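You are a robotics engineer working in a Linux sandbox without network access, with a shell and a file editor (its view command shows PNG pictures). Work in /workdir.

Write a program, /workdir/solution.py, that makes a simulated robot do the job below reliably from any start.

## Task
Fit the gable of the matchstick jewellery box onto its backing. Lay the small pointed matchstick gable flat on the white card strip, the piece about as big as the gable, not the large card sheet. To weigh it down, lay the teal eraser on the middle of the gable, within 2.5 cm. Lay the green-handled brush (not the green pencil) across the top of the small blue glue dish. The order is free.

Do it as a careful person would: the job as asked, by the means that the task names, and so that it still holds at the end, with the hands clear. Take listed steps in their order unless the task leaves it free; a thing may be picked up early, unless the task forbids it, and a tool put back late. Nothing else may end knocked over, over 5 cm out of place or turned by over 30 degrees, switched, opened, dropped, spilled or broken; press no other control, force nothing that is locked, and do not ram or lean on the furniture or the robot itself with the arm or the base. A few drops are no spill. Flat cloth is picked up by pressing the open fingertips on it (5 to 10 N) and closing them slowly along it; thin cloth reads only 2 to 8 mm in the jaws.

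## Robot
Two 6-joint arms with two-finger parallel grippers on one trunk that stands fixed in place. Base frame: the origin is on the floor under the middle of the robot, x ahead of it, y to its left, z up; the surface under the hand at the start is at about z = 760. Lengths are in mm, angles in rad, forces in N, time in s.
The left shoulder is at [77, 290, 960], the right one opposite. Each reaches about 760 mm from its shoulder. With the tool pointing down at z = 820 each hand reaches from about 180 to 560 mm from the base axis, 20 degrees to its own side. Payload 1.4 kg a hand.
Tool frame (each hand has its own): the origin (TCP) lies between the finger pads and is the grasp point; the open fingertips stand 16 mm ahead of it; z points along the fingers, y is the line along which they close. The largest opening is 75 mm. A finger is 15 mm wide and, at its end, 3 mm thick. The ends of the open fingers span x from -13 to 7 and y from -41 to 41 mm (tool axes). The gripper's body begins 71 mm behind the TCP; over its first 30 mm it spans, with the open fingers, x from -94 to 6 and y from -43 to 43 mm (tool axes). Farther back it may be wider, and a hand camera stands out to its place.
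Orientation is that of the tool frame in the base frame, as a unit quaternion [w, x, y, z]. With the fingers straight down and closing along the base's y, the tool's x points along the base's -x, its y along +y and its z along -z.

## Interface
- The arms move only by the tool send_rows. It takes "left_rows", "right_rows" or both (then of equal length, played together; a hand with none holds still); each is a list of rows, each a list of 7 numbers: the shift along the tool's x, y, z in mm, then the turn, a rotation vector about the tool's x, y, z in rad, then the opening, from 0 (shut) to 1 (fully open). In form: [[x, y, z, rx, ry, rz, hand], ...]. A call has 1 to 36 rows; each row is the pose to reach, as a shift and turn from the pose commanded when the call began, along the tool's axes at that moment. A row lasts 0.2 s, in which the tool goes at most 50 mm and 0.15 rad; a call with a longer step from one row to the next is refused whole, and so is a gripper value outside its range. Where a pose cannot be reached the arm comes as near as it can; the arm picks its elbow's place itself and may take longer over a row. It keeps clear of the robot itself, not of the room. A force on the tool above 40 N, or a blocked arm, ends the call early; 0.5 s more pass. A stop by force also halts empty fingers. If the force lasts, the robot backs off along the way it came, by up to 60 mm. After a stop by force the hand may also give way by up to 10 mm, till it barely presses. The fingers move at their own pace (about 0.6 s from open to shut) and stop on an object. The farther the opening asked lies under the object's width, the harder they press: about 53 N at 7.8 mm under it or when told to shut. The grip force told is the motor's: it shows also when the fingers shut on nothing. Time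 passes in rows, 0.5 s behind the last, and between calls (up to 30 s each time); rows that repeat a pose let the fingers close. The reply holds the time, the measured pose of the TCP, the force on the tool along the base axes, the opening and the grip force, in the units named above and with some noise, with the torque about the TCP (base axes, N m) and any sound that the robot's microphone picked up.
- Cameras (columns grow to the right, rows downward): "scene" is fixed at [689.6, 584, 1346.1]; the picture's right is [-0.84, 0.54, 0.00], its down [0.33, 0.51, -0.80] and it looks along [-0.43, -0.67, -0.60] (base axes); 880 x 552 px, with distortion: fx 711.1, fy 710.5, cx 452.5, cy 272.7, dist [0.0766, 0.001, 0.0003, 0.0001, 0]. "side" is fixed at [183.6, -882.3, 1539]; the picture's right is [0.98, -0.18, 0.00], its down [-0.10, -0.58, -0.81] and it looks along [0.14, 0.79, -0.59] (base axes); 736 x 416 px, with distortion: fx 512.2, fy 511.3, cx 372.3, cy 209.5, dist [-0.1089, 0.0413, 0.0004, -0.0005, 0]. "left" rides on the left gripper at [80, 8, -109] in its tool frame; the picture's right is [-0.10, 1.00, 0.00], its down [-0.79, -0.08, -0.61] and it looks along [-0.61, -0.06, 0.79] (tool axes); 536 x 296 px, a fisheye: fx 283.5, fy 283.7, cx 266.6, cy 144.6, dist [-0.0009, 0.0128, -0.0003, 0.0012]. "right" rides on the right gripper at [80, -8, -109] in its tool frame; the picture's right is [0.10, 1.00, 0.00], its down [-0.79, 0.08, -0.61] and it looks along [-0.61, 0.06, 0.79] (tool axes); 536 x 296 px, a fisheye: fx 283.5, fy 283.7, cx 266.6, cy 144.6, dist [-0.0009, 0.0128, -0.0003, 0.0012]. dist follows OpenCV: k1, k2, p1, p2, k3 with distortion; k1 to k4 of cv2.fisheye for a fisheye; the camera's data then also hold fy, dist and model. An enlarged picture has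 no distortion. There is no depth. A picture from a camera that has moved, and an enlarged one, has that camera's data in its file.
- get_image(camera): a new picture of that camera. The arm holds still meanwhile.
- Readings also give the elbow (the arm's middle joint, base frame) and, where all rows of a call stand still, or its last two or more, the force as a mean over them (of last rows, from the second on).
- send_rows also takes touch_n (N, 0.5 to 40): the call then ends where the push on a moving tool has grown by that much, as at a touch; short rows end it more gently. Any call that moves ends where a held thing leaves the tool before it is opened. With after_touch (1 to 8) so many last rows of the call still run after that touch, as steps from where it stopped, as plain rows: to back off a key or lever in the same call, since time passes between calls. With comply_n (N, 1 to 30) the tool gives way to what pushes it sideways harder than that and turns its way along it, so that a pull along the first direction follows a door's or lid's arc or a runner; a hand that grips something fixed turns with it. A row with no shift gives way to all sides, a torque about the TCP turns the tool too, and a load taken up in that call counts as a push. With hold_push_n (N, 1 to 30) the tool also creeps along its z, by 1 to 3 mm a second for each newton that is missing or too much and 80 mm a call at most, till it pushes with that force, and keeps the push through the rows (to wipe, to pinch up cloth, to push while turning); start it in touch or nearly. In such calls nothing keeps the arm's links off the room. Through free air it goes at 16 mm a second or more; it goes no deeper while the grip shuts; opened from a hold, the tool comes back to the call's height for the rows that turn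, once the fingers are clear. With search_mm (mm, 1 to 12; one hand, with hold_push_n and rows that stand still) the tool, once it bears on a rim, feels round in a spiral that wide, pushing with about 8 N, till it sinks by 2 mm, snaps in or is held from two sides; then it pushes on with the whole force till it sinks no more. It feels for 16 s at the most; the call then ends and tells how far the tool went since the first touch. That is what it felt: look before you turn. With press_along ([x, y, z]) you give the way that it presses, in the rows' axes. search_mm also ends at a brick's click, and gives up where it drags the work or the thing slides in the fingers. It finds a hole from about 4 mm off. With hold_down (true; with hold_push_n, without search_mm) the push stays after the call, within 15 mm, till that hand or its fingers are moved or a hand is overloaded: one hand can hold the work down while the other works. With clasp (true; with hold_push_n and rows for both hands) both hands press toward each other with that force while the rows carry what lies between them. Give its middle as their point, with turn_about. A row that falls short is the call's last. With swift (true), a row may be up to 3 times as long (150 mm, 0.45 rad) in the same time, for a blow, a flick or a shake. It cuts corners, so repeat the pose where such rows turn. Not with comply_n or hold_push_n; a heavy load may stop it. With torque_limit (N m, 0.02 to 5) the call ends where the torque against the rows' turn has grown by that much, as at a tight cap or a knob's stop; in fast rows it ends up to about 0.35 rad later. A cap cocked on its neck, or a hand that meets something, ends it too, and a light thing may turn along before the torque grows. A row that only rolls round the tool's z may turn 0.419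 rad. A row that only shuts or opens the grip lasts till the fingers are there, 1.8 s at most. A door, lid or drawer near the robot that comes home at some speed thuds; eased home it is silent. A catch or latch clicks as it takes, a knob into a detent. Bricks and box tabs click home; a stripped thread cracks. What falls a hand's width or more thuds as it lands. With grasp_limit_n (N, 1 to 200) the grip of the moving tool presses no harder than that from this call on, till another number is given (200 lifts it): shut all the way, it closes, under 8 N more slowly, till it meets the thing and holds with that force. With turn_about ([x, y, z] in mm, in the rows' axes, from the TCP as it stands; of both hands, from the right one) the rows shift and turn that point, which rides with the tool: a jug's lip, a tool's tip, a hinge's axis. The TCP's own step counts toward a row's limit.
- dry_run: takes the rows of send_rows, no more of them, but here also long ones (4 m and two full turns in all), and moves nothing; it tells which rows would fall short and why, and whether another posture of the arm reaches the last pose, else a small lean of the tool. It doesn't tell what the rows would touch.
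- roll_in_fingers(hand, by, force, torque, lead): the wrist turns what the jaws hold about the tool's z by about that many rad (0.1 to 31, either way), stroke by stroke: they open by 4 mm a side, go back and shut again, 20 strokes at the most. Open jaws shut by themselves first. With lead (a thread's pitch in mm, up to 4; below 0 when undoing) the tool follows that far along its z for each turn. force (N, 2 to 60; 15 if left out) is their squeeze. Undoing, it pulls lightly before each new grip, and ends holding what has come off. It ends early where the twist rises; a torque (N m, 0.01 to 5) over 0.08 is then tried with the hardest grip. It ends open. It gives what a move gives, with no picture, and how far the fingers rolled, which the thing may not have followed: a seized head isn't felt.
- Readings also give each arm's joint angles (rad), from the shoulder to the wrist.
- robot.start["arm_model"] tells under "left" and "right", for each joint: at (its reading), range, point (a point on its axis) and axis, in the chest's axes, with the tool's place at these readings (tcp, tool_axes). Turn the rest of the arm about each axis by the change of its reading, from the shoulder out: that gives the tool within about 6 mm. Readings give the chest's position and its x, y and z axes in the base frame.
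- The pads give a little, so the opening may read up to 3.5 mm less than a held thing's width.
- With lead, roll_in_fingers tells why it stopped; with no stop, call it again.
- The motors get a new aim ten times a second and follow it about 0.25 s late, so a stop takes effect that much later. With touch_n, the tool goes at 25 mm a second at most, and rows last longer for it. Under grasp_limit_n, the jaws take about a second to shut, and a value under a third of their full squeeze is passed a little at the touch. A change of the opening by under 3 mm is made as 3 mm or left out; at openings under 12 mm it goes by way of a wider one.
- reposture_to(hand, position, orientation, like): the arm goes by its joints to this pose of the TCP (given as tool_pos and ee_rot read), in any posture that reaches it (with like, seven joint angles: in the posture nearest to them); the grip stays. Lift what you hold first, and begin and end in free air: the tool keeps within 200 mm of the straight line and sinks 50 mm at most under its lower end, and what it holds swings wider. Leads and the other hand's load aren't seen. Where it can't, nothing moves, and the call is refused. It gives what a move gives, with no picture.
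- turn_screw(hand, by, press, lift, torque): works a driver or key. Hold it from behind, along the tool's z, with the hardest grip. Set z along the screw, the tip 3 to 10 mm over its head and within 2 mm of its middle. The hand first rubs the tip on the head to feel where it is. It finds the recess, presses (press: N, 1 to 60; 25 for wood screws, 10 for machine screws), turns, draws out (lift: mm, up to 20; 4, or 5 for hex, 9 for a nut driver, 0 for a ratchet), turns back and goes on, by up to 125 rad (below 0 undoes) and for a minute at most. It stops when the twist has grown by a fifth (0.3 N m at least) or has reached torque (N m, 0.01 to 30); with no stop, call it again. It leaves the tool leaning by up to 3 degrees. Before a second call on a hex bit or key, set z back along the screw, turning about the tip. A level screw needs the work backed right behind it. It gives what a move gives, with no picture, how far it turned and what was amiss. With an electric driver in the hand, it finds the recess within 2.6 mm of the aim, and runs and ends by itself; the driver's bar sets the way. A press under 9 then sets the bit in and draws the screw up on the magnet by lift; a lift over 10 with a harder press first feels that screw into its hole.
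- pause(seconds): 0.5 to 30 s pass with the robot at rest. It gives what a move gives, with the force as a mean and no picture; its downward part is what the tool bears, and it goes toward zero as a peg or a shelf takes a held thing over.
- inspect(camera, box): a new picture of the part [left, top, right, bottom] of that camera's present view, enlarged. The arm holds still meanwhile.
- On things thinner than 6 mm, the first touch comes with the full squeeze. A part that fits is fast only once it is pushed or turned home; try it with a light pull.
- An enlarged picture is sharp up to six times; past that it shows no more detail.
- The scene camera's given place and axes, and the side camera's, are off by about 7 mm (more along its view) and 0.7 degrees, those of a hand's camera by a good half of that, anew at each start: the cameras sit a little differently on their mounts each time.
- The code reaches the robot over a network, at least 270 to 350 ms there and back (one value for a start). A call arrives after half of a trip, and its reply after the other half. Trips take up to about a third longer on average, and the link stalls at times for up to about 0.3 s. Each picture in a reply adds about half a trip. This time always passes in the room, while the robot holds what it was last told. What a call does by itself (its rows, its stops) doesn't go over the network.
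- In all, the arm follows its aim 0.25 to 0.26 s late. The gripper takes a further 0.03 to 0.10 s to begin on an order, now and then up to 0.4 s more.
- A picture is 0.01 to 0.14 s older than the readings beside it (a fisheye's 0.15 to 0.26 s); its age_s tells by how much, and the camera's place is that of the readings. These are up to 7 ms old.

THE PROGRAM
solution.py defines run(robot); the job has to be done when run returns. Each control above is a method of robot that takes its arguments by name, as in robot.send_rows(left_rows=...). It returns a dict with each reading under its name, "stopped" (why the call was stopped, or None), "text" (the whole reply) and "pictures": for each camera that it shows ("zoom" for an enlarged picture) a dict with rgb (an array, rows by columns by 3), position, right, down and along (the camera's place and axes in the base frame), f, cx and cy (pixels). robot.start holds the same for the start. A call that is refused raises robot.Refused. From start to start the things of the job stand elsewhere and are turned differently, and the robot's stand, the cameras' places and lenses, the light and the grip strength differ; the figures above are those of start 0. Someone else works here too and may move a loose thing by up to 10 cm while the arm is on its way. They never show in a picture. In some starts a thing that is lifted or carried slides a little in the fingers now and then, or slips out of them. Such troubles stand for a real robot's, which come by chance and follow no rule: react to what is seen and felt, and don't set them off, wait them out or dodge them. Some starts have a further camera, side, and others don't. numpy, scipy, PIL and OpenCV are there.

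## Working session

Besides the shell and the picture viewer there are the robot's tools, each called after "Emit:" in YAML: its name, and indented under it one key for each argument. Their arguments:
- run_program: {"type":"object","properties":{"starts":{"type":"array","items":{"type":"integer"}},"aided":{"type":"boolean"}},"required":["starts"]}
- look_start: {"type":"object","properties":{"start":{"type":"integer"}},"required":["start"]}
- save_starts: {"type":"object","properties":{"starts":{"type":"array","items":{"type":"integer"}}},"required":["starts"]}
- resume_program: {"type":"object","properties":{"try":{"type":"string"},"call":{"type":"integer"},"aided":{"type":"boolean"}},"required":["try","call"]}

Start 0 reads:
clock: 0.0
left_tool_pos: [309.6, 125.3, 1000.8]
left_ee_rot: [0.003, 0.0, 1.0, -0.007]
left_wrist_force: [0.6, -0.5, 0.3]
left_torque: [0.02, 0.02, -0.02]
left_opening: 75.1
left_grasp_force: 0.0
left_joint angles: [0.532, 0.258, 0.0, 1.447, 1.422, 1.564, 0.532]
left_elbow: [136.1, 254.9, 1215.0]
right_tool_pos: [364.0, -157.4, 943.6]
right_ee_rot: [0.007, -0.001, 1.0, 0.0]
right_wrist_force: [0.5, -0.3, 0.3]
right_torque: [-0.01, -0.03, 0.01]
right_opening: 75.1
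right_grasp_force: 0.0
right_joint angles: [0.393, 0.396, 0.0, 1.491, 1.243, 1.576, 0.389]
right_elbow: [173.0, -253.0, 1204.0]
chest position: [0.0, 0.0, 960.2]
chest axes: [[1.0, -0.0002, 0.0], [0.0002, 1.0, 0.0], [0.0, 0.0, 1.0]]
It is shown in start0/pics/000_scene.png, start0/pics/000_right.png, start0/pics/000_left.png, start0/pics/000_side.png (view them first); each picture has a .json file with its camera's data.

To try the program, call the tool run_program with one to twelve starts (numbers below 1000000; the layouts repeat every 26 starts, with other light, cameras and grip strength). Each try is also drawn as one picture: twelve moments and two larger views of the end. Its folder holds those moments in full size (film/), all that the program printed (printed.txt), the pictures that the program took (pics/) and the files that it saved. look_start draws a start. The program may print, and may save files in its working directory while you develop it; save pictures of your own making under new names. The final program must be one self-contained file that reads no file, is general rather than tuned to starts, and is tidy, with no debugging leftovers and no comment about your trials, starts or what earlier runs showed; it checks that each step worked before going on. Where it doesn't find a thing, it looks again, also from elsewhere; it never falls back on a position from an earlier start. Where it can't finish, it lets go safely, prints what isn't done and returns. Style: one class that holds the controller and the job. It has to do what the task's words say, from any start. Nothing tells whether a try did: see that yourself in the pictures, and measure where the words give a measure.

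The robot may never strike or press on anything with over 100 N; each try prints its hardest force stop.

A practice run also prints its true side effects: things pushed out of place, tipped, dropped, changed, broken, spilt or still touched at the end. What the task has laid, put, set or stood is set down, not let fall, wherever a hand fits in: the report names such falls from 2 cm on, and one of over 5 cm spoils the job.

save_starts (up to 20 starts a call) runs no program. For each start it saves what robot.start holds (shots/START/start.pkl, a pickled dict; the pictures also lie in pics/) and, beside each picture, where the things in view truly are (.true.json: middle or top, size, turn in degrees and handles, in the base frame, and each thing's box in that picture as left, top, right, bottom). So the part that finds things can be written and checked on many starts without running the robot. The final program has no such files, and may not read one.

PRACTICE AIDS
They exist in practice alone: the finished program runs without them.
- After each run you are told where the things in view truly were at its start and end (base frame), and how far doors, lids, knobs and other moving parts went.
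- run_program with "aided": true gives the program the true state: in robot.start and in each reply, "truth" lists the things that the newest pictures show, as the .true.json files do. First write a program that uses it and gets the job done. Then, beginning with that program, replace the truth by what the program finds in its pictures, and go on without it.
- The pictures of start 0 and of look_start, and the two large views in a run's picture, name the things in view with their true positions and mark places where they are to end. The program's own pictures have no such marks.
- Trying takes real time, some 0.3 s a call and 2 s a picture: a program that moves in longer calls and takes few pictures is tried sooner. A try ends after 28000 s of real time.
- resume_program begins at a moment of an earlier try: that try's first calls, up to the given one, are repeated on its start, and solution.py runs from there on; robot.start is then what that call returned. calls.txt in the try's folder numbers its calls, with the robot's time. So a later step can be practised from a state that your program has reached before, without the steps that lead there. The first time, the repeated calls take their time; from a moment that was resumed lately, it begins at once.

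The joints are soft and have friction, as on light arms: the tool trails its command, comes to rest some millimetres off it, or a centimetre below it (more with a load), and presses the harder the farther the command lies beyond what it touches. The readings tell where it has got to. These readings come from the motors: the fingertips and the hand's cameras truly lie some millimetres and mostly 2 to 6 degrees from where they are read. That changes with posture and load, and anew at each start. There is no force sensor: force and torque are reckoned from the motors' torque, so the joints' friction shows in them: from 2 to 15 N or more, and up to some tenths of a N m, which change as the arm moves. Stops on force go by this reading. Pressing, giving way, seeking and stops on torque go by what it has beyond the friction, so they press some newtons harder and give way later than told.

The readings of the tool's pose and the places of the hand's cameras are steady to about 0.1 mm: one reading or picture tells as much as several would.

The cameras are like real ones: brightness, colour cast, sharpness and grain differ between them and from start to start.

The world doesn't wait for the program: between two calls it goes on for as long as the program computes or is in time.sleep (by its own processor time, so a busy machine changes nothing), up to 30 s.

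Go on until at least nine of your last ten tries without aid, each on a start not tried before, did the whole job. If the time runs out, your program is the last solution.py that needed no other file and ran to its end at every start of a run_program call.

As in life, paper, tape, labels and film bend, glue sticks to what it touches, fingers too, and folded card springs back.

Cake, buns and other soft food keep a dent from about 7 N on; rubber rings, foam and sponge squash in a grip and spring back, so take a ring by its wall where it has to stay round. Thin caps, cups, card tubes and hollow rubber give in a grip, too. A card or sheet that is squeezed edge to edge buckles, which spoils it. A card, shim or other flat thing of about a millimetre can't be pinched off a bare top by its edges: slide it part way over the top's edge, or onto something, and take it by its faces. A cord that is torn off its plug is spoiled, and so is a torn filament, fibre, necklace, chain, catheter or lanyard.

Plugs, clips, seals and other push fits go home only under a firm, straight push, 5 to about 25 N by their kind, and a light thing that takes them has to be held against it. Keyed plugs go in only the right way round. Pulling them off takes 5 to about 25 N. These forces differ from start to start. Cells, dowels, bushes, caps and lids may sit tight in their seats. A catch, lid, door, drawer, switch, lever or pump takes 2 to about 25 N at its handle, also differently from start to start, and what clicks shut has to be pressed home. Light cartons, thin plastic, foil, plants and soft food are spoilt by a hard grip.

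```bash
cd /workdir; ls -laR . | head -60; cat start0/pics/*.json | head -150; nproc; python3 -c "import cv2,scipy,numpy;print(cv2.__version__,scipy.__version__,numpy.__version__)"
```

```text
.:
total 16
drwxr-xr-x  4 agent agent 4096 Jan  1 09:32 .
drwxr-xr-x 22 root  root  4096 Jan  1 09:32 ..
drwxr-xr-x  2 agent agent 4096 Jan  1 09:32 pics
drwxr-xr-x  3 agent agent 4096 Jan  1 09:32 start0

./pics:
total 8
drwxr-xr-x 2 agent agent 4096 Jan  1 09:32 .
drwxr-xr-x 4 agent agent 4096 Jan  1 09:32 ..

./start0:
total 12
drwxr-xr-x 3 agent agent 4096 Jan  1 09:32 .
drwxr-xr-x 4 agent agent 4096 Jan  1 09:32 ..
drwxr-xr-x 2 agent agent 4096 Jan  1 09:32 pics

./start0/pics:
total 1520
drwxr-xr-x 2 agent agent   4096 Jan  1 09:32 .
drwxr-xr-x 3 agent agent   4096 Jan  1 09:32 ..
-rw-r--r-- 1 agent agent    275 Jan  1  1970 000_left.json
-rw-r--r-- 1 agent agent 255140 Jan  1  1970 000_left.png
-rw-r--r-- 1 agent agent    275 Jan  1  1970 000_right.json
-rw-r--r-- 1 agent agent 219504 Jan  1  1970 000_right.png
-rw-r--r-- 1 agent agent    272 Jan  1  1970 000_scene.json
-rw-r--r-- 1 agent agent 594248 Jan  1  1970 000_scene.png
-rw-r--r-- 1 agent agent    274 Jan  1  1970 000_side.json
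-rw-r--r-- 1 agent agent 452248 Jan  1  1970 000_side.png
{"position": [228.5, 133.9, 1109.6], "right": [0.0985, 0.9951, -0.0132], "down": [0.7827, -0.0693, 0.6185], "along": [0.6145, -0.0712, -0.7857], "f": 283.5, "cx": 266.6, "cy": 144.6, "fy": 283.7, "dist": [-0.0009, 0.0128, -0.0003, 0.0012], "model": "fisheye", "age_s": 0.197}{"position": [282.2, -165.1, 1051.7], "right": [-0.0994, 0.9951, -0.0028], "down": [0.7788, 0.0795, 0.6222], "along": [0.6193, 0.0597, -0.7829], "f": 283.5, "cx": 266.6, "cy": 144.6, "fy": 283.7, "dist": [-0.0009, 0.0128, -0.0003, 0.0012], "model": "fisheye", "age_s": 0.186}{"position": [689.6, 584.0, 1346.1], "right": [-0.8398, 0.5429, 0.0], "down": [0.3278, 0.5071, -0.7971], "along": [-0.4327, -0.6694, -0.6038], "f": 711.1, "cx": 452.5, "cy": 272.7, "fy": 710.5, "dist": [0.0766, 0.001, 0.0003, 0.0001, 0], "model": "radial", "age_s": 0.119}{"position": [183.6, -882.3, 1539.0], "right": [0.9842, -0.177, 0.0], "down": [-0.1046, -0.5816, -0.8067], "along": [0.1428, 0.794, -0.5909], "f": 512.2, "cx": 372.3, "cy": 209.5, "fy": 511.3, "dist": [-0.1089, 0.0413, 0.0004, -0.0005, 0], "model": "radial", "age_s": 0.108}2
4.12.0 1.16.1 2.3.5
```

View /workdir/start0/pics/000_scene.png

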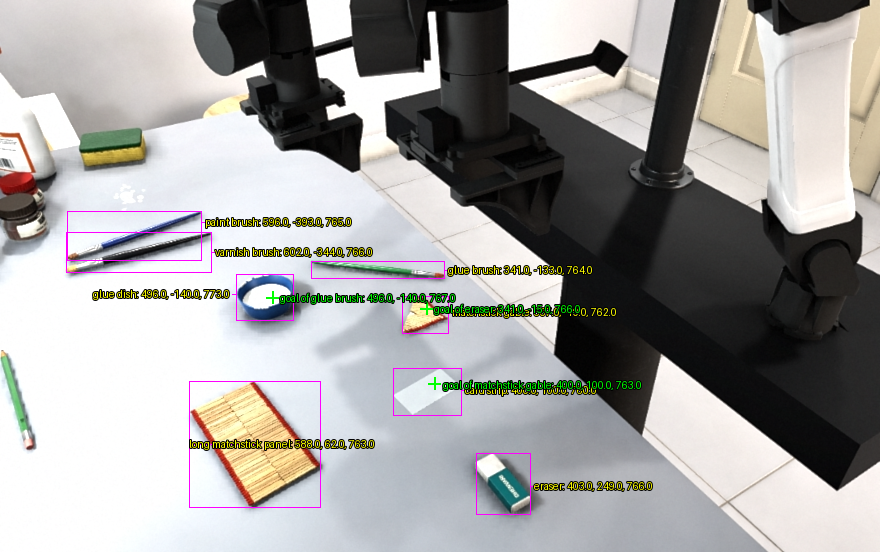

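View /workdir/start0/pics/000_right.png

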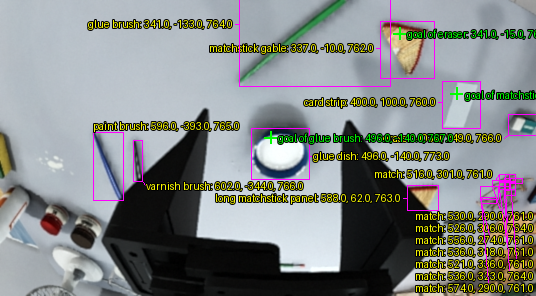

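View /workdir/start0/pics/000_left.png

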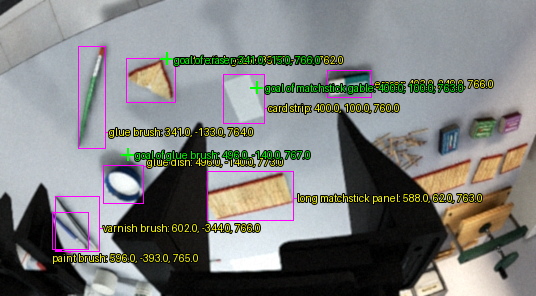

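View /workdir/start0/pics/000_side.png

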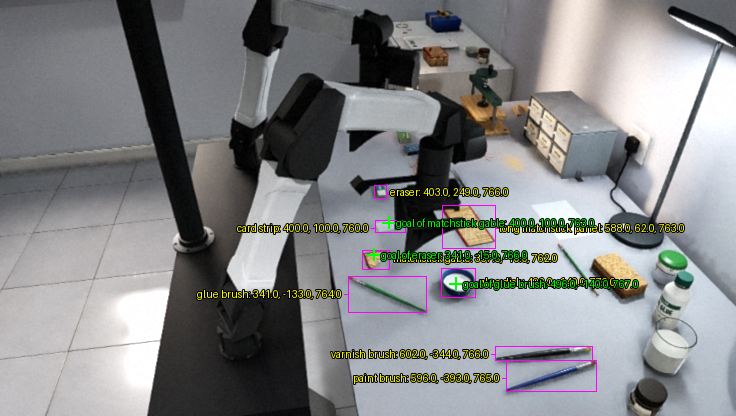

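Emit:
save_starts:
  starts: [0,1,2,3,4,5,6,7,8,9,10,11,12,13,14,15,16,17,18,19]

```text
shots/0: start.pkl, pics/000_scene.true.json, pics/000_right.true.json, pics/000_left.true.json, pics/000_side.true.json
shots/1: start.pkl, pics/000_scene.true.json, pics/000_right.true.json, pics/000_left.true.json, pics/000_side.true.json
shots/2: start.pkl, pics/000_scene.true.json, pics/000_right.true.json, pics/000_left.true.json, pics/000_side.true.json
shots/3: start.pkl, pics/000_scene.true.json, pics/000_right.true.json, pics/000_left.true.json, pics/000_side.true.json
shots/4: start.pkl, pics/000_scene.true.json, pics/000_right.true.json, pics/000_left.true.json, pics/000_side.true.json
shots/5: start.pkl, pics/000_scene.true.json, pics/000_right.true.json, pics/000_left.true.json, pics/000_side.true.json
shots/6: start.pkl, pics/000_scene.true.json, pics/000_right.true.json, pics/000_left.true.json, pics/000_side.true.json
shots/7: start.pkl, pics/000_scene.true.json, pics/000_right.true.json, pics/000_left.true.json, pics/000_side.true.json
shots/8: start.pkl, pics/000_scene.true.json, pics/000_right.true.json, pics/000_left.true.json, pics/000_side.true.json
shots/9: start.pkl, pics/000_scene.true.json, pics/000_right.true.json, pics/000_left.true.json, pics/000_side.true.json
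shots/10: start.pkl, pics/000_scene.true.json, pics/000_right.true.json, pics/000_left.true.json, pics/000_side.true.json
shots/11: start.pkl, pics/000_scene.true.json, pics/000_right.true.json, pics/000_left.true.json, pics/000_side.true.json
shots/12: start.pkl, pics/000_scene.true.json, pics/000_right.true.json, pics/000_left.true.json, pics/000_side.true.json
shots/13: start.pkl, pics/000_scene.true.json, pics/000_right.true.json, pics/000_left.true.json, pics/000_side.true.json
shots/14: start.pkl, pics/000_scene.true.json, pics/000_right.true.json, pics/000_left.true.json, pics/000_side.true.json
shots/15: start.pkl, pics/000_scene.true.json, pics/000_right.true.json, pics/000_left.true.json, pics/000_side.true.json
shots/16: start.pkl, pics/000_scene.true.json, pics/000_right.true.json, pics/000_left.true.json, pics/000_side.true.json
shots/17: start.pkl, pics/000_scene.true.json, pics/000_right.true.json, pics/000_left.true.json, pics/000_side.true.json
shots/18: start.pkl, pics/000_scene.true.json, pics/000_right.true.json, pics/000_left.true.json, pics/000_side.true.json
shots/19: start.pkl, pics/000_scene.true.json, pics/000_right.true.json, pics/000_left.true.json, pics/000_side.true.json
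```

Emit:
save_starts:
  starts: [20,21,22,23,24,25,26,27,28,29,30,31,32,33,34,35,36,37,38,39]

```text
shots/20: start.pkl, pics/000_scene.true.json, pics/000_right.true.json, pics/000_left.true.json, pics/000_side.true.json
shots/21: start.pkl, pics/000_scene.true.json, pics/000_right.true.json, pics/000_left.true.json, pics/000_side.true.json
shots/22: start.pkl, pics/000_scene.true.json, pics/000_right.true.json, pics/000_left.true.json, pics/000_side.true.json
shots/23: start.pkl, pics/000_scene.true.json, pics/000_right.true.json, pics/000_left.true.json, pics/000_side.true.json
shots/24: start.pkl, pics/000_scene.true.json, pics/000_right.true.json, pics/000_left.true.json, pics/000_side.true.json
shots/25: start.pkl, pics/000_scene.true.json, pics/000_right.true.json, pics/000_left.true.json, pics/000_side.true.json
shots/26: start.pkl, pics/000_scene.true.json, pics/000_right.true.json, pics/000_left.true.json, pics/000_side.true.json
shots/27: start.pkl, pics/000_scene.true.json, pics/000_right.true.json, pics/000_left.true.json, pics/000_side.true.json
shots/28: start.pkl, pics/000_scene.true.json, pics/000_right.true.json, pics/000_left.true.json, pics/000_side.true.json
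shots/29: start.pkl, pics/000_scene.true.json, pics/000_right.true.json, pics/000_left.true.json, pics/000_side.true.json
shots/30: start.pkl, pics/000_scene.true.json, pics/000_right.true.json, pics/000_left.true.json, pics/000_side.true.json
shots/31: start.pkl, pics/000_scene.true.json, pics/000_right.true.json, pics/000_left.true.json, pics/000_side.true.json
shots/32: start.pkl, pics/000_scene.true.json, pics/000_right.true.json, pics/000_left.true.json, pics/000_side.true.json
shots/33: start.pkl, pics/000_scene.true.json, pics/000_right.true.json, pics/000_left.true.json, pics/000_side.true.json
shots/34: start.pkl, pics/000_scene.true.json, pics/000_right.true.json, pics/000_left.true.json, pics/000_side.true.json
shots/35: start.pkl, pics/000_scene.true.json, pics/000_right.true.json, pics/000_left.true.json, pics/000_side.true.json
shots/36: start.pkl, pics/000_scene.true.json, pics/000_right.true.json, pics/000_left.true.json, pics/000_side.true.json
shots/37: start.pkl, pics/000_scene.true.json, pics/000_right.true.json, pics/000_left.true.json, pics/000_side.true.json
shots/38: start.pkl, pics/000_scene.true.json, pics/000_right.true.json, pics/000_left.true.json, pics/000_side.true.json
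shots/39: start.pkl, pics/000_scene.true.json, pics/000_right.true.json, pics/000_left.true.json, pics/000_side.true.json
```

```bash
cd /workdir; ls shots/0 shots/0/pics; python3 -c "
import pickle,json,pprint
s=pickle.load(open('shots/0/start.pkl','rb'))
for k,v in s.items():
    if k=='pictures':
        for c,p in v.items(): print(c,{a:(b.shape if a=='rgb' else b) for a,b in p.items()})
    else: print(k,repr(v))
"; cat shots/0/pics/000_scene.true.json; echo;  cat shots/0/pics/000_side.true.json; echo; cat shots/0/pics/000_left.true.json
```

```text
shots/0:
pics
start.pkl

shots/0/pics:
000_left.json
000_left.png
000_left.true.json
000_right.json
000_right.png
000_right.true.json
000_scene.json
000_scene.png
000_scene.true.json
000_side.json
000_side.png
000_side.true.json
stopped None
text 'clock: 0.0\nleft_tool_pos: [309.6, 125.3, 1000.8]\nleft_ee_rot: [0.003, 0.0, 1.0, -0.007]\nleft_wrist_force: [0.6, -0.5, 0.3]\nleft_torque: [0.02, 0.02, -0.02]\nleft_opening: 75.1\nleft_grasp_force: 0.0\nleft_joint angles: [0.532, 0.258, 0.0, 1.447, 1.422, 1.564, 0.532]\nleft_elbow: [136.1, 254.9, 1215.0]\nright_tool_pos: [364.0, -157.4, 943.6]\nright_ee_rot: [0.007, -0.001, 1.0, 0.0]\nright_wrist_force: [0.5, -0.3, 0.3]\nright_torque: [-0.01, -0.03, 0.01]\nright_opening: 75.1\nright_grasp_force: 0.0\nright_joint angles: [0.393, 0.396, 0.0, 1.491, 1.243, 1.576, 0.389]\nright_elbow: [173.0, -253.0, 1204.0]\nchest position: [0.0, 0.0, 960.2]\nchest axes: [[1.0, -0.0002, 0.0], [0.0002, 1.0, 0.0], [0.0, 0.0, 1.0]]'
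clock 0.0
left_tool_pos [309.6, 125.3, 1000.8]
left_ee_rot [0.003, 0.0, 1.0, -0.007]
left_wrist_force [0.6, -0.5, 0.3]
left_torque [0.02, 0.02, -0.02]
left_opening 75.1
left_grasp_force 0.0
left_joint angles [0.532, 0.258, 0.0, 1.447, 1.422, 1.564, 0.532]
left_elbow [136.1, 254.9, 1215.0]
right_tool_pos [364.0, -157.4, 943.6]
right_ee_rot [0.007, -0.001, 1.0, 0.0]
right_wrist_force [0.5, -0.3, 0.3]
right_torque [-0.01, -0.03, 0.01]
right_opening 75.1
right_grasp_force 0.0
right_joint angles [0.393, 0.396, 0.0, 1.491, 1.243, 1.576, 0.389]
right_elbow [173.0, -253.0, 1204.0]
chest position [0.0, 0.0, 960.2]
chest axes [[1.0, -0.0002, 0.0], [0.0002, 1.0, 0.0], [0.0, 0.0, 1.0]]
scene {'position': array([ 689.6,  584. , 1346.1]), 'right': array([-0.8398,  0.5429,  0.    ]), 'down': array([ 0.3278,  0.5071, -0.7971]), 'along': array([-0.4327, -0.6694, -0.6038]), 'f': 711.1, 'cx': 452.5, 'cy': 272.7, 'fy': 710.5, 'dist': array([0.0766, 0.001 , 0.0003, 0.0001, 0.    ]), 'model': 'radial', 'age_s': 0.119, 'rgb': (552, 880, 3)}
right {'position': array([ 282.2, -165.1, 1051.7]), 'right': array([-0.0994,  0.9951, -0.0028]), 'down': array([0.7788, 0.0795, 0.6222]), 'along': array([ 0.6193,  0.0597, -0.7829]), 'f': 283.5, 'cx': 266.6, 'cy': 144.6, 'fy': 283.7, 'dist': array([-0.0009,  0.0128, -0.0003,  0.0012]), 'model': 'fisheye', 'age_s': 0.186, 'rgb': (296, 536, 3)}
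left {'position': array([ 228.5,  133.9, 1109.6]), 'right': array([ 0.0985,  0.9951, -0.0132]), 'down': array([ 0.7827, -0.0693,  0.6185]), 'along': array([ 0.6145, -0.0712, -0.7857]), 'f': 283.5, 'cx': 266.6, 'cy': 144.6, 'fy': 283.7, 'dist': array([-0.0009,  0.0128, -0.0003,  0.0012]), 'model': 'fisheye', 'age_s': 0.197, 'rgb': (296, 536, 3)}
side {'position': array([ 183.6, -882.3, 1539. ]), 'right': array([ 0.9842, -0.177 ,  0.    ]), 'down': array([-0.1046, -0.5816, -0.8067]), 'along': array([ 0.1428,  0.794 , -0.5909]), 'f': 512.2, 'cx': 372.3, 'cy': 209.5, 'fy': 511.3, 'dist': array([-0.1089,  0.0413,  0.0004, -0.0005,  0.    ]), 'model': 'radial', 'age_s': 0.108, 'rgb': (416, 736, 3)}
arm_model {'left': {'at': [0.53302, 0.25901, 0.0, 1.44758, 1.42227, 1.56312, 0.53267], 'range': [[-2.58309, 3.01942], [-1.53589, 2.05949], [0.0, 0.0], [0.03491, 3.05433], [-1.53589, 1.53589], [0.03491, 3.10669], [-2.05949, 2.05949]], 'point': [[60.0, 300.0, -40.9], [77.2, 289.8, 0.0], [77.2, 289.8, 0.0], [135.4, 255.5, 255.2], [351.5, 128.0, 281.5], [386.4, 107.4, 208.0], [352.6, 127.0, 172.2]], 'axis': [[0.0, 0.0, -1.0], [0.5082, 0.8612, 0.0], [0.0, 0.0, 0.0], [0.5082, 0.8612, 0.0], [0.5082, 0.8612, 0.0], [0.8612, -0.5081, 0.0128], [-0.0071, 0.0131, 0.9999]], 'slides': [False, False, False, False, False, False, False], 'tcp': [309.5, 125.3, 40.9], 'tool_axes': [[-1.0, 0.0004, -0.0071], [0.0005, 0.9999, -0.0131], [0.0071, -0.0131, -0.9999]]}, 'right': {'at': [0.39235, 0.39602, 0.0, 1.49034, 1.24302, 1.57673, 0.38973], 'range': [[-2.58309, 3.01942], [-1.53589, 2.05949], [0.0, 0.0], [0.03491, 3.05433], [-1.53589, 1.53589], [0.03491, 3.10669], [-2.05949, 2.05949]], 'point': [[60.0, -300.0, -40.9], [78.5, -292.3, 0.0], [78.5, -292.3, 0.0], [172.6, -253.4, 243.6], [405.0, -157.2, 224.6],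 [442.3, -141.8, 151.1], [406.3, -156.9, 115.3]], 'axis': [[0.0, 0.0, 1.0], [-0.3824, 0.924, 0.0], [0.0, 0.0, 0.0], [-0.3824, 0.924, 0.0], [-0.3824, 0.924, 0.0], [-0.9239, -0.3824, -0.0123], [0.0136, -0.0007, -0.9999]], 'slides': [False, False, False, False, False, False, False], 'tcp': [364.1, -157.1, -16.3], 'tool_axes': [[-0.9999, -0.0027, -0.0136], [-0.0027, 1.0, -0.0008], [0.0136, -0.0007, -0.9999]]}}
{"time_s": 0.0, "things": [{"name": "matchstick gable", "centre": [337.0, -10.0, 762.0], "size": [56.0, 72.0, 3.0], "yaw": 124.0, "tilt": 0, "foot_top_z": [760.0, 763.0], "box": [402, 296, 448, 333]}, {"name": "card strip", "centre": [400.0, 100.0, 760.0], "corners": [[436.0, 85.0, 760.0], [432.0, 122.0, 760.0], [364.0, 114.0, 760.0], [368.0, 77.0, 760.0]], "top_z": 760.0, "own_corners": [[364.0, 114.0, 760.0], [368.0, 77.0, 760.0], [436.0, 85.0, 760.0], [432.0, 122.0, 760.0]], "lies_open": 1.0, "box": [393, 368, 461, 415]}, {"name": "eraser", "centre": [403.0, 249.0, 766.0], "size": [62.0, 22.0, 12.0], "yaw": -90.0, "tilt": 0, "foot_top_z": [760.0, 772.0], "box": [476, 453, 530, 514]}, {"name": "glue brush", "centre": [341.0, -133.0, 764.0], "size": [190.0, 8.0, 8.0], "yaw": 137.0, "tilt": 0, "foot_top_z": [760.0, 768.0], "box": [311, 261, 444, 278]}, {"name": "glue dish", "centre": [496.0, -140.0, 773.0], "size": [70.0, 68.0, 27.0], "yaw": 27.0, "tilt": 0, "foot_top_z": [760.0, 787.0], "box": [236, 274, 293, 320]}, {"name": "varnish brush", "centre": [602.0, -344.0, 766.0], "size": [190.0, 12.0, 12.0], "yaw": -4.0, "tilt": 0, "foot_top_z": [760.0, 772.0], "box": [66, 232, 211, 272]}, {"name": "match", "centre": [516.0, 301.0, 761.0], "size": [42.0, 3.0, 3.0], "yaw": -66.0, "tilt": 0, "foot_top_z": [760.0, 763.0]}, {"name": "match", "centre": [530.0, 290.0, 761.0], "size":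 [42.0, 3.0, 3.0], "yaw": -71.0, "tilt": 0, "foot_top_z": [760.0, 763.0]}, {"name": "match", "centre": [526.0, 306.0, 764.0], "size": [42.0, 3.0, 3.0], "yaw": 33.0, "tilt": 0, "foot_top_z": [763.0, 765.0]}, {"name": "long matchstick panel", "centre": [588.0, 62.0, 763.0], "size": [155.0, 90.0, 5.0], "yaw": -90.0, "tilt": 0, "foot_top_z": [760.0, 765.0], "box": [189, 381, 320, 507]}, {"name": "match", "centre": [556.0, 274.0, 761.0], "size": [42.0, 3.0, 3.0], "yaw": -43.0, "tilt": 0, "foot_top_z": [760.0, 763.0]}, {"name": "match", "centre": [536.0, 318.0, 761.0], "size": [42.0, 3.0, 3.0], "yaw": 113.0, "tilt": 0, "foot_top_z": [760.0, 763.0]}, {"name": "match", "centre": [521.0, 336.0, 761.0], "size": [42.0, 3.0, 3.0], "yaw": -92.0, "tilt": 0, "foot_top_z": [760.0, 763.0]}, {"name": "match", "centre": [536.0, 323.0, 764.0], "size": [42.0, 3.0, 3.0], "yaw": 7.0, "tilt": 0, "foot_top_z": [763.0, 765.0]}, {"name": "paint brush", "centre": [596.0, -393.0, 765.0], "size": [190.0, 10.0, 10.0], "yaw": 7.0, "tilt": 0, "foot_top_z": [760.0, 770.0], "box": [67, 211, 201, 260]}, {"name": "match", "centre": [574.0, 290.0, 761.0], "size": [42.0, 3.0, 3.0], "yaw": 106.0, "tilt": 0, "foot_top_z": [760.0, 763.0]}]}
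{"time_s": 0.0, "things": [{"name": "matchstick gable", "centre": [337.0, -10.0, 762.0], "size": [56.0, 72.0, 3.0], "yaw": 124.0, "tilt": 0, "foot_top_z": [760.0, 763.0], "box": [362, 250, 389, 269]}, {"name": "card strip", "centre": [400.0, 100.0, 760.0], "corners": [[436.0, 85.0, 760.0], [432.0, 122.0, 760.0], [364.0, 114.0, 760.0], [368.0, 77.0, 760.0]], "top_z": 760.0, "own_corners": [[364.0, 114.0, 760.0], [368.0, 77.0, 760.0], [436.0, 85.0, 760.0], [432.0, 122.0, 760.0]], "lies_open": 1.0, "box": [375, 220, 405, 232]}, {"name": "eraser", "centre": [403.0, 249.0, 766.0], "size": [62.0, 22.0, 12.0], "yaw": -90.0, "tilt": 0, "foot_top_z": [760.0, 772.0], "box": [374, 185, 386, 198]}, {"name": "glue brush", "centre": [341.0, -133.0, 764.0], "size": [190.0, 8.0, 8.0], "yaw": 137.0, "tilt": 0, "foot_top_z": [760.0, 768.0], "box": [348, 276, 426, 312]}, {"name": "glue dish", "centre": [496.0, -140.0, 773.0], "size": [70.0, 68.0, 27.0], "yaw": 27.0, "tilt": 0, "foot_top_z": [760.0, 787.0], "box": [441, 268, 475, 297]}, {"name": "varnish brush", "centre": [602.0, -344.0, 766.0], "size": [190.0, 12.0, 12.0], "yaw": -4.0, "tilt": 0, "foot_top_z": [760.0, 772.0], "box": [495, 346, 592, 360]}, {"name": "match", "centre": [516.0, 301.0, 761.0], "size": [42.0, 3.0, 3.0], "yaw": -66.0, "tilt": 0, "foot_top_z": [760.0, 763.0]}, {"name": "match", "centre": [530.0, 290.0, 761.0], "size": [42.0, 3.0, 3.0], "yaw": -71.0, "tilt": 0, "foot_top_z": [760.0, 763.0]}, {"name": "match", "centre": [526.0, 306.0, 764.0], "size": [42.0, 3.0, 3.0], "yaw": 33.0, "tilt": 0, "foot_top_z": [763.0, 765.0]}, {"name": "long matchstick panel", "centre": [588.0, 62.0, 763.0], "size": [155.0, 90.0, 5.0], "yaw": -90.0, "tilt": 0, "foot_top_z": [760.0, 765.0], "box": [442, 205, 495, 248]}, {"name": "match",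 "centre": [556.0, 274.0, 761.0], "size": [42.0, 3.0, 3.0], "yaw": -43.0, "tilt": 0, "foot_top_z": [760.0, 763.0]}, {"name": "match", "centre": [536.0, 318.0, 761.0], "size": [42.0, 3.0, 3.0], "yaw": 113.0, "tilt": 0, "foot_top_z": [760.0, 763.0]}, {"name": "match", "centre": [521.0, 336.0, 761.0], "size": [42.0, 3.0, 3.0], "yaw": -92.0, "tilt": 0, "foot_top_z": [760.0, 763.0]}, {"name": "match", "centre": [536.0, 323.0, 764.0], "size": [42.0, 3.0, 3.0], "yaw": 7.0, "tilt": 0, "foot_top_z": [763.0, 765.0]}, {"name": "paint brush", "centre": [596.0, -393.0, 765.0], "size": [190.0, 10.0, 10.0], "yaw": 7.0, "tilt": 0, "foot_top_z": [760.0, 770.0], "box": [506, 360, 596, 391]}, {"name": "match", "centre": [574.0, 290.0, 761.0], "size": [42.0, 3.0, 3.0], "yaw": 106.0, "tilt": 0, "foot_top_z": [760.0, 763.0]}]}
{"time_s": 0.0, "things": [{"name": "matchstick gable", "centre": [337.0, -10.0, 762.0], "size": [56.0, 72.0, 3.0], "yaw": 124.0, "tilt": 0, "foot_top_z": [760.0, 763.0], "box": [126, 58, 175, 102]}, {"name": "card strip", "centre": [400.0, 100.0, 760.0], "corners": [[436.0, 85.0, 760.0], [432.0, 122.0, 760.0], [364.0, 114.0, 760.0], [368.0, 77.0, 760.0]], "top_z": 760.0, "own_corners": [[364.0, 114.0, 760.0], [368.0, 77.0, 760.0], [436.0, 85.0, 760.0], [432.0, 122.0, 760.0]], "lies_open": 1.0, "box": [223, 74, 264, 123]}, {"name": "eraser", "centre": [403.0, 249.0, 766.0], "size": [62.0, 22.0, 12.0], "yaw": -90.0, "tilt": 0, "foot_top_z": [760.0, 772.0], "box": [327, 70, 371, 97]}, {"name": "glue brush", "centre": [341.0, -133.0, 764.0], "size": [190.0, 8.0, 8.0], "yaw": 137.0, "tilt": 0, "foot_top_z": [760.0, 768.0], "box": [78, 46, 105, 148]}, {"name": "glue dish", "centre": [496.0, -140.0, 773.0], "size": [70.0, 68.0, 27.0], "yaw": 27.0, "tilt": 0, "foot_top_z": [760.0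, 787.0], "box": [103, 165, 143, 203]}, {"name": "varnish brush", "centre": [602.0, -344.0, 766.0], "size": [190.0, 12.0, 12.0], "yaw": -4.0, "tilt": 0, "foot_top_z": [760.0, 772.0], "box": [55, 196, 99, 251]}, {"name": "match", "centre": [516.0, 301.0, 761.0], "size": [42.0, 3.0, 3.0], "yaw": -66.0, "tilt": 0, "foot_top_z": [760.0, 763.0]}, {"name": "match", "centre": [530.0, 290.0, 761.0], "size": [42.0, 3.0, 3.0], "yaw": -71.0, "tilt": 0, "foot_top_z": [760.0, 763.0]}, {"name": "match", "centre": [526.0, 306.0, 764.0], "size": [42.0, 3.0, 3.0], "yaw": 33.0, "tilt": 0, "foot_top_z": [763.0, 765.0]}, {"name": "long matchstick panel", "centre": [588.0, 62.0, 763.0], "size": [155.0, 90.0, 5.0], "yaw": -90.0, "tilt": 0, "foot_top_z": [760.0, 765.0], "box": [207, 171, 293, 220]}, {"name": "match", "centre": [556.0, 274.0, 761.0], "size": [42.0, 3.0, 3.0], "yaw": -43.0, "tilt": 0, "foot_top_z": [760.0, 763.0]}, {"name": "match", "centre": [536.0, 318.0, 761.0], "size": [42.0, 3.0, 3.0], "yaw": 113.0, "tilt": 0, "foot_top_z": [760.0, 763.0]}, {"name": "match", "centre": [521.0, 336.0, 761.0], "size": [42.0, 3.0, 3.0], "yaw": -92.0, "tilt": 0, "foot_top_z": [760.0, 763.0]}, {"name": "match", "centre": [536.0, 323.0, 764.0], "size": [42.0, 3.0, 3.0], "yaw": 7.0, "tilt": 0, "foot_top_z": [763.0, 765.0]}, {"name": "paint brush", "centre": [596.0, -393.0, 765.0], "size": [190.0, 10.0, 10.0], "yaw": 7.0, "tilt": 0, "foot_top_z": [760.0, 770.0], "box": [52, 212, 88, 249]}, {"name": "match", "centre": [574.0, 290.0, 761.0], "size": [42.0, 3.0, 3.0], "yaw": 106.0, "tilt": 0, "foot_top_z": [760.0, 763.0]}]}
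```

```bash
cd /workdir; mkdir -p dev; cat > dev/common.py <<'E'
import pickle,json,glob,os,numpy as np,cv2
def load(n):
    s=pickle.load(open(f'/workdir/shots/{n}/start.pkl','rb'))
    T={}
    for f in glob.glob(f'/workdir/shots/{n}/pics/*.true.json'):
        for t in json.load(open(f))['things']:
            if t['name']!='match': T[t['name']]=t
    return s,T
E
cd dev; python3 -c "
from common import *
for n in range(40):
    s,T=load(n)
    print(n,list(s['pictures']),s['left_tool_pos'],s['right_tool_pos'],s['pictures']['scene']['position'],s['chest position'])
    for k in ['matchstick gable','card strip','eraser','glue brush','glue dish']:
        t=T.get(k)
        if t is None: print('   ',k,'MISSING');continue
        if k=='card strip':
            c=np.array(t['own_corners']);d=c[2]-c[1];e=c[1]-c[0]
            print('   ',k,t['centre'],np.linalg.norm(d).round(),np.linalg.norm(e).round(),np.degrees(np.arctan2(d[1],d[0])).round())
        else: print('   ',k,t['centre'],t['size'],t['yaw'])
    print('    others',[(k,t['centre'][:2]) for k,t in T.items() if k not in ['matchstick gable','card strip','eraser','glue brush','glue dish']])
" | head -190
```

```text
0 ['scene', 'right', 'left', 'side'] [309.6, 125.3, 1000.8] [364.0, -157.4, 943.6] [ 689.6  584.  1346.1] [0.0, 0.0, 960.2]
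    matchstick gable [337.0, -10.0, 762.0] [56.0, 72.0, 3.0] 124.0
    card strip [400.0, 100.0, 760.0] 68.0 37.0 7.0
    eraser [403.0, 249.0, 766.0] [62.0, 22.0, 12.0] -90.0
    glue brush [341.0, -133.0, 764.0] [190.0, 8.0, 8.0] 137.0
    glue dish [496.0, -140.0, 773.0] [70.0, 68.0, 27.0] 27.0
    others [('varnish brush', [602.0, -344.0]), ('long matchstick panel', [588.0, 62.0]), ('paint brush', [596.0, -393.0])]
1 ['scene', 'right', 'left', 'side'] [259.9, 78.9, 989.9] [284.7, -175.7, 1023.7] [ 911.3   39.5 1484.4] [-0.2, 0.1, 960.1]
    matchstick gable [299.0, -75.0, 762.0] [56.0, 72.0, 3.0] -77.0
    card strip [400.0, 100.0, 760.0] 68.0 37.0 7.0
    eraser [435.0, 230.0, 766.0] [62.0, 22.0, 12.0] -90.0
    glue brush [385.0, -215.0, 764.0] [190.0, 8.0, 8.0] 132.0
    glue dish [572.0, -182.0, 773.0] [70.0, 68.0, 27.0] -180.0
    others [('long matchstick panel', [588.0, 62.0])]
2 ['scene', 'right', 'left', 'side'] [354.9, 171.5, 943.6] [260.8, -78.3, 1012.0] [ 875.5 -386.5 1415.1] [-0.1, -0.0, 959.9]
    matchstick gable [282.0, 0.0, 762.0] [56.0, 72.0, 3.0] -103.0
    card strip [400.0, 150.0, 760.0] 67.0 37.0 7.0
    eraser [463.0, 304.0, 766.0] [62.0, 22.0, 12.0] -90.0
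    glue brush [424.0, 28.0, 764.0] [190.0, 8.0, 8.0] 163.0
    glue dish [562.0, -172.0, 773.0] [70.0, 68.0, 27.0] -36.0
    others [('long matchstick panel', [588.0, 112.0])]
3 ['scene', 'right', 'left', 'side'] [317.9, 106.4, 981.8] [333.5, -214.4, 943.4] [ 842.4   76.3 1501.6] [0.0, 0.3, 960.1]
    matchstick gable [286.0, -121.0, 762.0] [56.0, 72.0, 3.0] -142.0
    card strip [400.0, 100.0, 760.0] 68.0 37.0 7.0
    eraser [399.0, 202.0, 766.0] [62.0, 22.0, 12.0] -90.0
    glue brush [376.0, -223.0, 764.0] [190.0, 8.0, 8.0] 32.0
    glue dish [561.0, -116.0, 773.0] [70.0, 68.0, 27.0] 22.0
    others [('long matchstick panel', [588.0, 62.0]), ('varnish brush', [602.0, -344.0]), ('paint brush', [596.0, -393.0])]
4 ['scene', 'right', 'left', 'side'] [313.4, 116.1, 987.4] [287.8, -170.2, 986.6] [ 930.7   69.9 1357.6] [0.3, -0.0, 959.9]
    matchstick gable [294.0, -84.0, 762.0] [56.0, 72.0, 3.0] -58.0
    card strip [400.0, 100.0, 760.0] 68.0 37.0 7.0
    eraser [349.0, 163.0, 766.0] [62.0, 22.0, 12.0] -90.0
    glue brush [346.0, -127.0, 764.0] [190.0, 8.0, 8.0] 90.0
    glue dish [513.0, -104.0, 773.0] [70.0, 68.0, 27.0] 57.0
    others [('long matchstick panel', [588.0, 62.0])]
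5 ['scene', 'right', 'left', 'side'] [326.8, 75.5, 943.5] [306.6, -246.7, 1005.6] [ 923.1 -346.2 1320.5] [0.1, -0.1, 960.1]
    matchstick gable [247.0, -120.0, 762.0] [56.0, 72.0, 3.0] 42.0
    card strip [350.0, 50.0, 760.0] 68.0 37.0 7.0
    eraser [351.0, 211.0, 766.0] [62.0, 22.0, 12.0] -90.0
    glue brush [348.0, -218.0, 764.0] [190.0, 8.0, 8.0] 101.0
    glue dish [528.0, -178.0, 773.0] [70.0, 68.0, 27.0] -118.0
    others [('long matchstick panel', [538.0, 12.0])]
6 ['scene', 'right', 'left', 'side'] [281.2, 179.0, 1007.0] [312.4, -114.2, 943.3] [ 896.4  166.9 1472.9] [-0.0, -0.1, 959.9]
    matchstick gable [447.0, 41.0, 762.0] [56.0, 72.0, 3.0] -91.0
    card strip [400.0, 150.0, 760.0] 67.0 37.0 7.0
    eraser [442.0, 310.0, 766.0] [62.0, 22.0, 12.0] -90.0
    glue brush [318.0, -94.0, 764.0] [190.0, 8.0, 8.0] 112.0
    glue dish [553.0, -39.0, 773.0] [70.0, 68.0, 27.0] 90.0
    others [('varnish brush', [602.0, -294.0]), ('long matchstick panel', [588.0, 112.0]), ('paint brush', [596.0, -343.0])]
7 ['scene', 'right', 'left', 'side'] [364.1, 148.0, 943.8] [341.9, -198.4, 943.2] [ 862.6   86.8 1443. ] [0.1, 0.1, 959.8]
    matchstick gable [304.0, -57.0, 762.0] [56.0, 72.0, 3.0] 94.0
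    card strip [400.0, 100.0, 760.0] 68.0 36.0 7.0
    eraser [455.0, 64.0, 766.0] [62.0, 22.0, 12.0] -90.0
    glue brush [436.0, -41.0, 764.0] [190.0, 8.0, 8.0] -9.0
    glue dish [517.0, -130.0, 773.0] [70.0, 68.0, 27.0] -135.0
    others [('long matchstick panel', [588.0, 62.0])]
8 ['scene', 'right', 'left', 'side'] [322.8, 81.8, 944.4] [301.8, -253.6, 964.5] [ 785.5 -459.9 1556.4] [-0.1, 0.1, 960.1]
    matchstick gable [299.0, -88.0, 762.0] [56.0, 72.0, 3.0] 81.0
    card strip [400.0, 50.0, 760.0] 68.0 36.0 7.0
    eraser [459.0, 188.0, 766.0] [62.0, 22.0, 12.0] -90.0
    glue brush [350.0, -208.0, 764.0] [190.0, 8.0, 8.0] -14.0
    glue dish [619.0, -259.0, 773.0] [70.0, 68.0, 27.0] -45.0
    others [('long matchstick panel', [588.0, 12.0])]
9 ['scene', 'right', 'left', 'side'] [264.5, 63.7, 1008.8] [335.5, -209.2, 942.9] [ 686.3  391.  1439.1] [0.0, 0.2, 959.9]
    matchstick gable [280.0, -32.0, 762.0] [56.0, 72.0, 3.0] 94.0
    card strip [400.0, 100.0, 760.0] 68.0 36.0 7.0
    eraser [484.0, 5.0, 766.0] [62.0, 22.0, 12.0] -90.0
    glue brush [451.0, -115.0, 764.0] [190.0, 8.0, 8.0] 10.0
    glue dish [536.0, -236.0, 773.0] [70.0, 68.0, 27.0] -134.0
    others [('varnish brush', [602.0, -344.0]), ('paint brush', [596.0, -393.0]), ('long matchstick panel', [588.0, 62.0])]
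10 ['scene', 'right', 'left', 'side'] [265.8, 48.1, 943.9] [314.7, -239.7, 942.7] [ 953.4 -277.3 1397.5] [0.0, -0.1, 960.1]
    matchstick gable [339.0, -132.0, 762.0] [56.0, 72.0, 3.0] -134.0
    card strip [400.0, 100.0, 760.0] 68.0 37.0 7.0
    eraser [364.0, 171.0, 766.0] [62.0, 22.0, 12.0] -90.0
    glue brush [425.0, -181.0, 764.0] [190.0, 8.0, 8.0] 104.0
    glue dish [587.0, -107.0, 773.0] [70.0, 68.0, 27.0] -18.0
    others [('varnish brush', [602.0, -344.0]), ('paint brush', [596.0, -393.0]), ('long matchstick panel', [588.0, 62.0])]
11 ['scene', 'right', 'left', 'side'] [365.2, 147.1, 943.6] [302.6, -141.3, 1020.8] [ 969.9 -135.7 1294.5] [-0.0, -0.2, 959.9]
    matchstick gable [277.0, -36.0, 762.0] [56.0, 72.0, 3.0] -28.0
    card strip [400.0, 100.0, 760.0] 68.0 36.0 7.0
    eraser [455.0, 109.0, 766.0] [62.0, 22.0, 12.0] -90.0
    glue brush [323.0, -160.0, 764.0] [190.0, 8.0, 8.0] 145.0
    glue dish [519.0, -123.0, 773.0] [70.0, 68.0, 27.0] 123.0
    others [('long matchstick panel', [588.0, 62.0])]
12 ['scene', 'right', 'left', 'side'] [270.8, 38.9, 943.9] [294.9, -156.2, 990.0] [ 876.2  262.  1446.2] [-0.1, -0.1, 959.9]
    matchstick gable [447.0, -52.0, 762.0] [56.0, 72.0, 3.0] 70.0
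    card strip [400.0, 50.0, 760.0] 68.0 37.0 7.0
    eraser [361.0, 116.0, 766.0] [62.0, 22.0, 12.0] -90.0
    glue brush [332.0, -205.0, 764.0] [190.0, 8.0, 8.0] 129.0
    glue dish [595.0, -216.0, 773.0] [70.0, 68.0, 27.0] 170.0
    others [('long matchstick panel', [588.0, 12.0])]
13 ['scene', 'right', 'left', 'side'] [296.3, 156.1, 996.3] [265.4, -68.0, 968.6] [ 768.   399.9 1407. ] [0.0, 0.1, 959.9]
    matchstick gable [264.0, 71.0, 762.0] [56.0, 72.0, 3.0] -19.0
    card strip [350.0, 150.0, 760.0] 67.0 37.0 7.0
    eraser [401.0, 286.0, 766.0] [62.0, 22.0, 12.0] -90.0
    glue brush [339.0, -145.0, 764.0] [190.0, 8.0, 8.0] 57.0
    glue dish [456.0, -58.0, 773.0] [70.0, 68.0, 27.0] 35.0
    others [('long matchstick panel', [538.0, 112.0]), ('tweezers', [582.0, 313.0])]
14 ['scene', 'right', 'left', 'side'] [260.8, 84.1, 991.3] [257.2, -87.3, 1004.1] [ 454.4  452.5 1536.9] [0.1, -0.0, 960.2]
    matchstick gable [276.0, 12.0, 762.0] [56.0, 72.0, 3.0] -14.0
    card strip [400.0, 150.0, 760.0] 67.0 37.0 7.0
    eraser [348.0, 170.0, 766.0] [62.0, 22.0, 12.0] -90.0
    glue brush [405.0, -119.0, 764.0] [190.0, 8.0, 8.0] -84.0
    glue dish [538.0, -135.0, 774.0] [70.0, 68.0, 27.0] 95.0
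    others [('long matchstick panel', [588.0, 112.0])]
15 ['scene', 'right', 'left', 'side'] [321.5, 94.4, 964.2] [340.9, -198.4, 943.1] [ 857.8  -71.3 1459.9] [-0.1, 0.0, 960.0]
    matchstick gable [347.0, -39.0, 762.0] [56.0, 72.0, 3.0] 34.0
    card strip [400.0, 100.0, 760.0] 68.0 36.0 7.0
    eraser [480.0, 249.0, 766.0] [62.0, 22.0, 12.0] -90.0
    glue brush [330.0, -100.0, 764.0] [190.0, 8.0, 8.0] 5.0
    glue dish [515.0, -112.0, 773.0] [70.0, 68.0, 27.0] -179.0
    others [('long matchstick panel', [588.0, 62.0]), ('varnish brush', [602.0, -344.0])]
16 ['scene', 'right', 'left', 'side'] [323.4, 226.8, 980.2] [264.6, -64.5, 979.0] [ 805.5  -95.7 1551.7] [-0.2, 0.0, 960.0]
    matchstick gable [289.0, 61.0, 762.0] [56.0, 72.0, 3.0] -127.0
    card strip [400.0, 150.0, 760.0] 67.0 37.0 7.0
    eraser [433.0, 310.0, 766.0] [62.0, 22.0, 12.0] -90.0
    glue brush [341.0, -64.0, 764.0] [190.0, 8.0, 8.0] -158.0
    glue dish [544.0, -90.0, 773.0] [70.0, 68.0, 27.0] 169.0
    others []
17 ['scene', 'right', 'left', 'side'] [264.1, 73.7, 997.5] [354.7, -172.1, 943.5] [ 861.4  815.3 1529. ] [-0.1, 0.0, 959.9]
    matchstick gable [240.0, 68.0, 762.0] [56.0, 72.0, 3.0] -30.0
    card strip [350.0, 50.0, 760.0] 68.0 37.0 7.0
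    eraser [333.0, 166.0, 766.0] [62.0, 22.0, 12.0] -90.0
    glue brush [370.0, -246.0, 764.0] [190.0, 8.0, 8.0] -7.0
    glue dish [545.0, -237.0, 773.0] [70.0, 68.0, 27.0] 9.0
    others [('long matchstick panel', [538.0, 12.0]), ('varnish brush', [552.0, -394.0]), ('paint brush', [546.0, -443.0])]
18 ['scene', 'right', 'left', 'side'] [339.3, 203.6, 943.1] [316.6, -100.3, 943.2] [ 830.2  536.6 1340.2] [0.1, -0.1, 959.9]
    matchstick gable [301.0, 118.0, 762.0] [56.0, 72.0, 3.0] -80.0
    card strip [400.0, 100.0, 760.0] 68.0 37.0 7.0
    eraser [418.0, 265.0, 766.0] [62.0, 22.0, 12.0] -90.0
    glue brush [454.0, -54.0, 764.0] [190.0, 8.0, 8.0] 86.0
    glue dish [529.0, -181.0, 774.0] [70.0, 68.0, 27.0] -111.0
    others []
19 ['scene', 'right', 'left', 'side'] [365.1, 154.1, 943.4] [367.8, -144.7, 943.6] [ 845.3   76.9 1504.6] [0.0, 0.2, 959.9]
    matchstick gable [289.0, 63.0, 762.0] [56.0, 72.0, 3.0] -114.0
    card strip [400.0, 100.0, 760.0] 68.0 37.0 7.0
    eraser [433.0, 233.0, 766.0] [62.0, 22.0, 12.0] -90.0
    glue brush [315.0, -67.0, 764.0] [190.0, 8.0, 8.0] 15.0
    glue dish [496.0, -132.0, 773.0] [70.0, 68.0, 27.0] -46.0
    others [('long matchstick panel', [588.0, 62.0])]
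20 ['scene', 'right', 'left', 'side'] [340.7, 199.9, 943.0] [268.1, -51.0, 943.2] [ 921.6  178.3 1380.2] [0.0, -0.2, 960.1]
    matchstick gable [304.0, 85.0, 762.0] [56.0, 72.0, 3.0] -166.0
    card strip [350.0, 150.0, 760.0] 68.0 36.0 7.0
    eraser [365.0, 294.0, 766.0] [62.0, 22.0, 12.0] -90.0
    glue brush [307.0, -86.0, 764.0] [190.0, 8.0, 8.0] 141.0
    glue dish [486.0, -91.0, 773.0] [70.0, 68.0, 27.0] 179.0
    others [('long matchstick panel', [538.0, 112.0])]
21 ['scene', 'right', 'left', 'side'] [254.8, 95.7, 1005.3] [334.1, -211.7, 942.8] [ 891.4 -118.9 1382.8] [0.0, -0.1, 960.0]
    matchstick gable [268.0, -24.0, 762.0] [56.0, 72.0, 3.0] 167.0
    card strip [350.0, 100.0, 760.0] 68.0 37.0 7.0
    eraser [409.0, 141.0, 766.0] [62.0, 22.0, 12.0] -90.0
    glue brush [364.0, -251.0, 764.0] [190.0, 8.0, 8.0] 89.0
    glue dish [506.0, -135.0, 773.0] [70.0, 68.0, 27.0] 102.0
    others [('varnish brush', [552.0, -344.0]), ('paint brush', [546.0, -393.0]), ('long matchstick panel', [538.0, 62.0])]
22 ['scene', 'right', 'left', 'side'] [311.6, 117.3, 943.9] [290.2, -164.0, 978.3] [ 721.6 -290.5 1574.7] [0.2, -0.1, 960.2]
    matchstick gable [304.0, 1.0, 762.0] [56.0, 72.0, 3.0] -51.0
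    card strip [400.0, 50.0, 760.0] 68.0 37.0 7.0
    eraser [368.0, 137.0, 766.0] [62.0, 22.0, 12.0] -90.0
    glue brush [361.0, -193.0, 764.0] [190.0, 8.0, 8.0] -3.0
    glue dish [566.0, -165.0, 773.0] [70.0, 68.0, 27.0] -118.0
    others []
23 ['scene', 'right', 'left', 'side'] [268.4, 52.7, 981.7] [352.4, -177.8, 943.3] [ 815.4    6.9 1514.8] [0.1, 0.1, 960.0]
    matchstick gable [400.0, -124.0, 762.0] [56.0, 72.0, 3.0] 55.0
    card strip [450.0, 100.0, 760.0] 68.0 36.0 7.0
    eraser [453.0, 32.0, 766.0] [62.0, 22.0, 12.0] -90.0
    glue brush [439.0, -29.0, 764.0] [190.0, 8.0, 8.0] 7.0
    glue dish [558.0, -123.0, 773.0] [70.0, 68.0, 27.0] -28.0
    others [('varnish brush', [652.0, -344.0]), ('paint brush', [646.0, -393.0]), ('long matchstick panel', [638.0, 62.0])]
24 ['scene', 'right', 'left', 'side'] [349.3, 182.1, 943.8] [260.9, -77.3, 998.5] [ 956.3  252.  1429.4] [0.2, -0.1, 960.1]
    matchstick gable [293.0, 46.0, 762.0] [56.0, 72.0, 3.0] 84.0
    card strip [400.0, 100.0, 760.0] 68.0 36.0 7.0
    eraser [387.0, 250.0, 766.0] [62.0, 22.0, 12.0] -90.0
    glue brush [360.0, -123.0, 764.0] [190.0, 8.0, 8.0] -128.0
    glue dish [582.0, -135.0, 773.0] [70.0, 68.0, 27.0] -109.0
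    others [('long matchstick panel', [588.0, 62.0]), ('tweezers', [632.0, 263.0]), ('tweezer leg', [636.0, 251.0]), ('matchbox', [545.0, 445.0]), ('blue matchbox tray', [545.0, 445.0])]
25 ['scene', 'right', 'left', 'side'] [308.8, 127.6, 984.0] [302.7, -139.4, 973.8] [ 789.8  531.7 1391.5] [0.0, 0.1, 959.8]
    matchstick gable [383.0, 20.0, 762.0] [56.0, 72.0, 3.0] 171.0
    card strip [400.0, 150.0, 760.0] 67.0 37.0 7.0
    eraser [471.0, 241.0, 766.0] [62.0, 22.0, 12.0] -90.0
    glue brush [313.0, -88.0, 764.0] [190.0, 8.0, 8.0] 149.0
    glue dish [558.0, -176.0, 773.0] [70.0, 68.0, 27.0] 122.0
    others [('long matchstick panel', [588.0, 112.0]), ('varnish brush', [602.0, -294.0]), ('paint brush', [596.0, -343.0]), ('tweezers', [632.0, 313.0])]
26 ['scene', 'right', 'left', 'side'] [318.4, 107.2, 943.7] [348.1, -190.2, 943.7] [ 843.9  -10.9 1507.3] [0.2, -0.1, 960.1]
    matchstick gable [337.0, -10.0, 762.0] [56.0, 72.0, 3.0] 124.0
    card strip [400.0, 100.0, 760.0] 68.0 36.0 7.0
    eraser [403.0, 249.0, 766.0] [62.0, 22.0, 12.0] -90.0
    glue brush [341.0, -133.0, 764.0] [190.0, 8.0, 8.0] 138.0
    glue dish [496.0, -140.0, 773.0] [70.0, 68.0, 27.0] 27.0
    others [('long matchstick panel', [588.0, 62.0]), ('varnish brush', [602.0, -344.0])]
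27 ['scene', 'right', 'left', 'side'] [255.2, 93.6, 1017.2] [298.2, -151.3, 1019.1] [  27.7  628.6 1318.8] [0.0, 0.1, 960.0]Exception ignored on flushing sys.stdout:
BrokenPipeError: [Errno 32] Broken pipe
```

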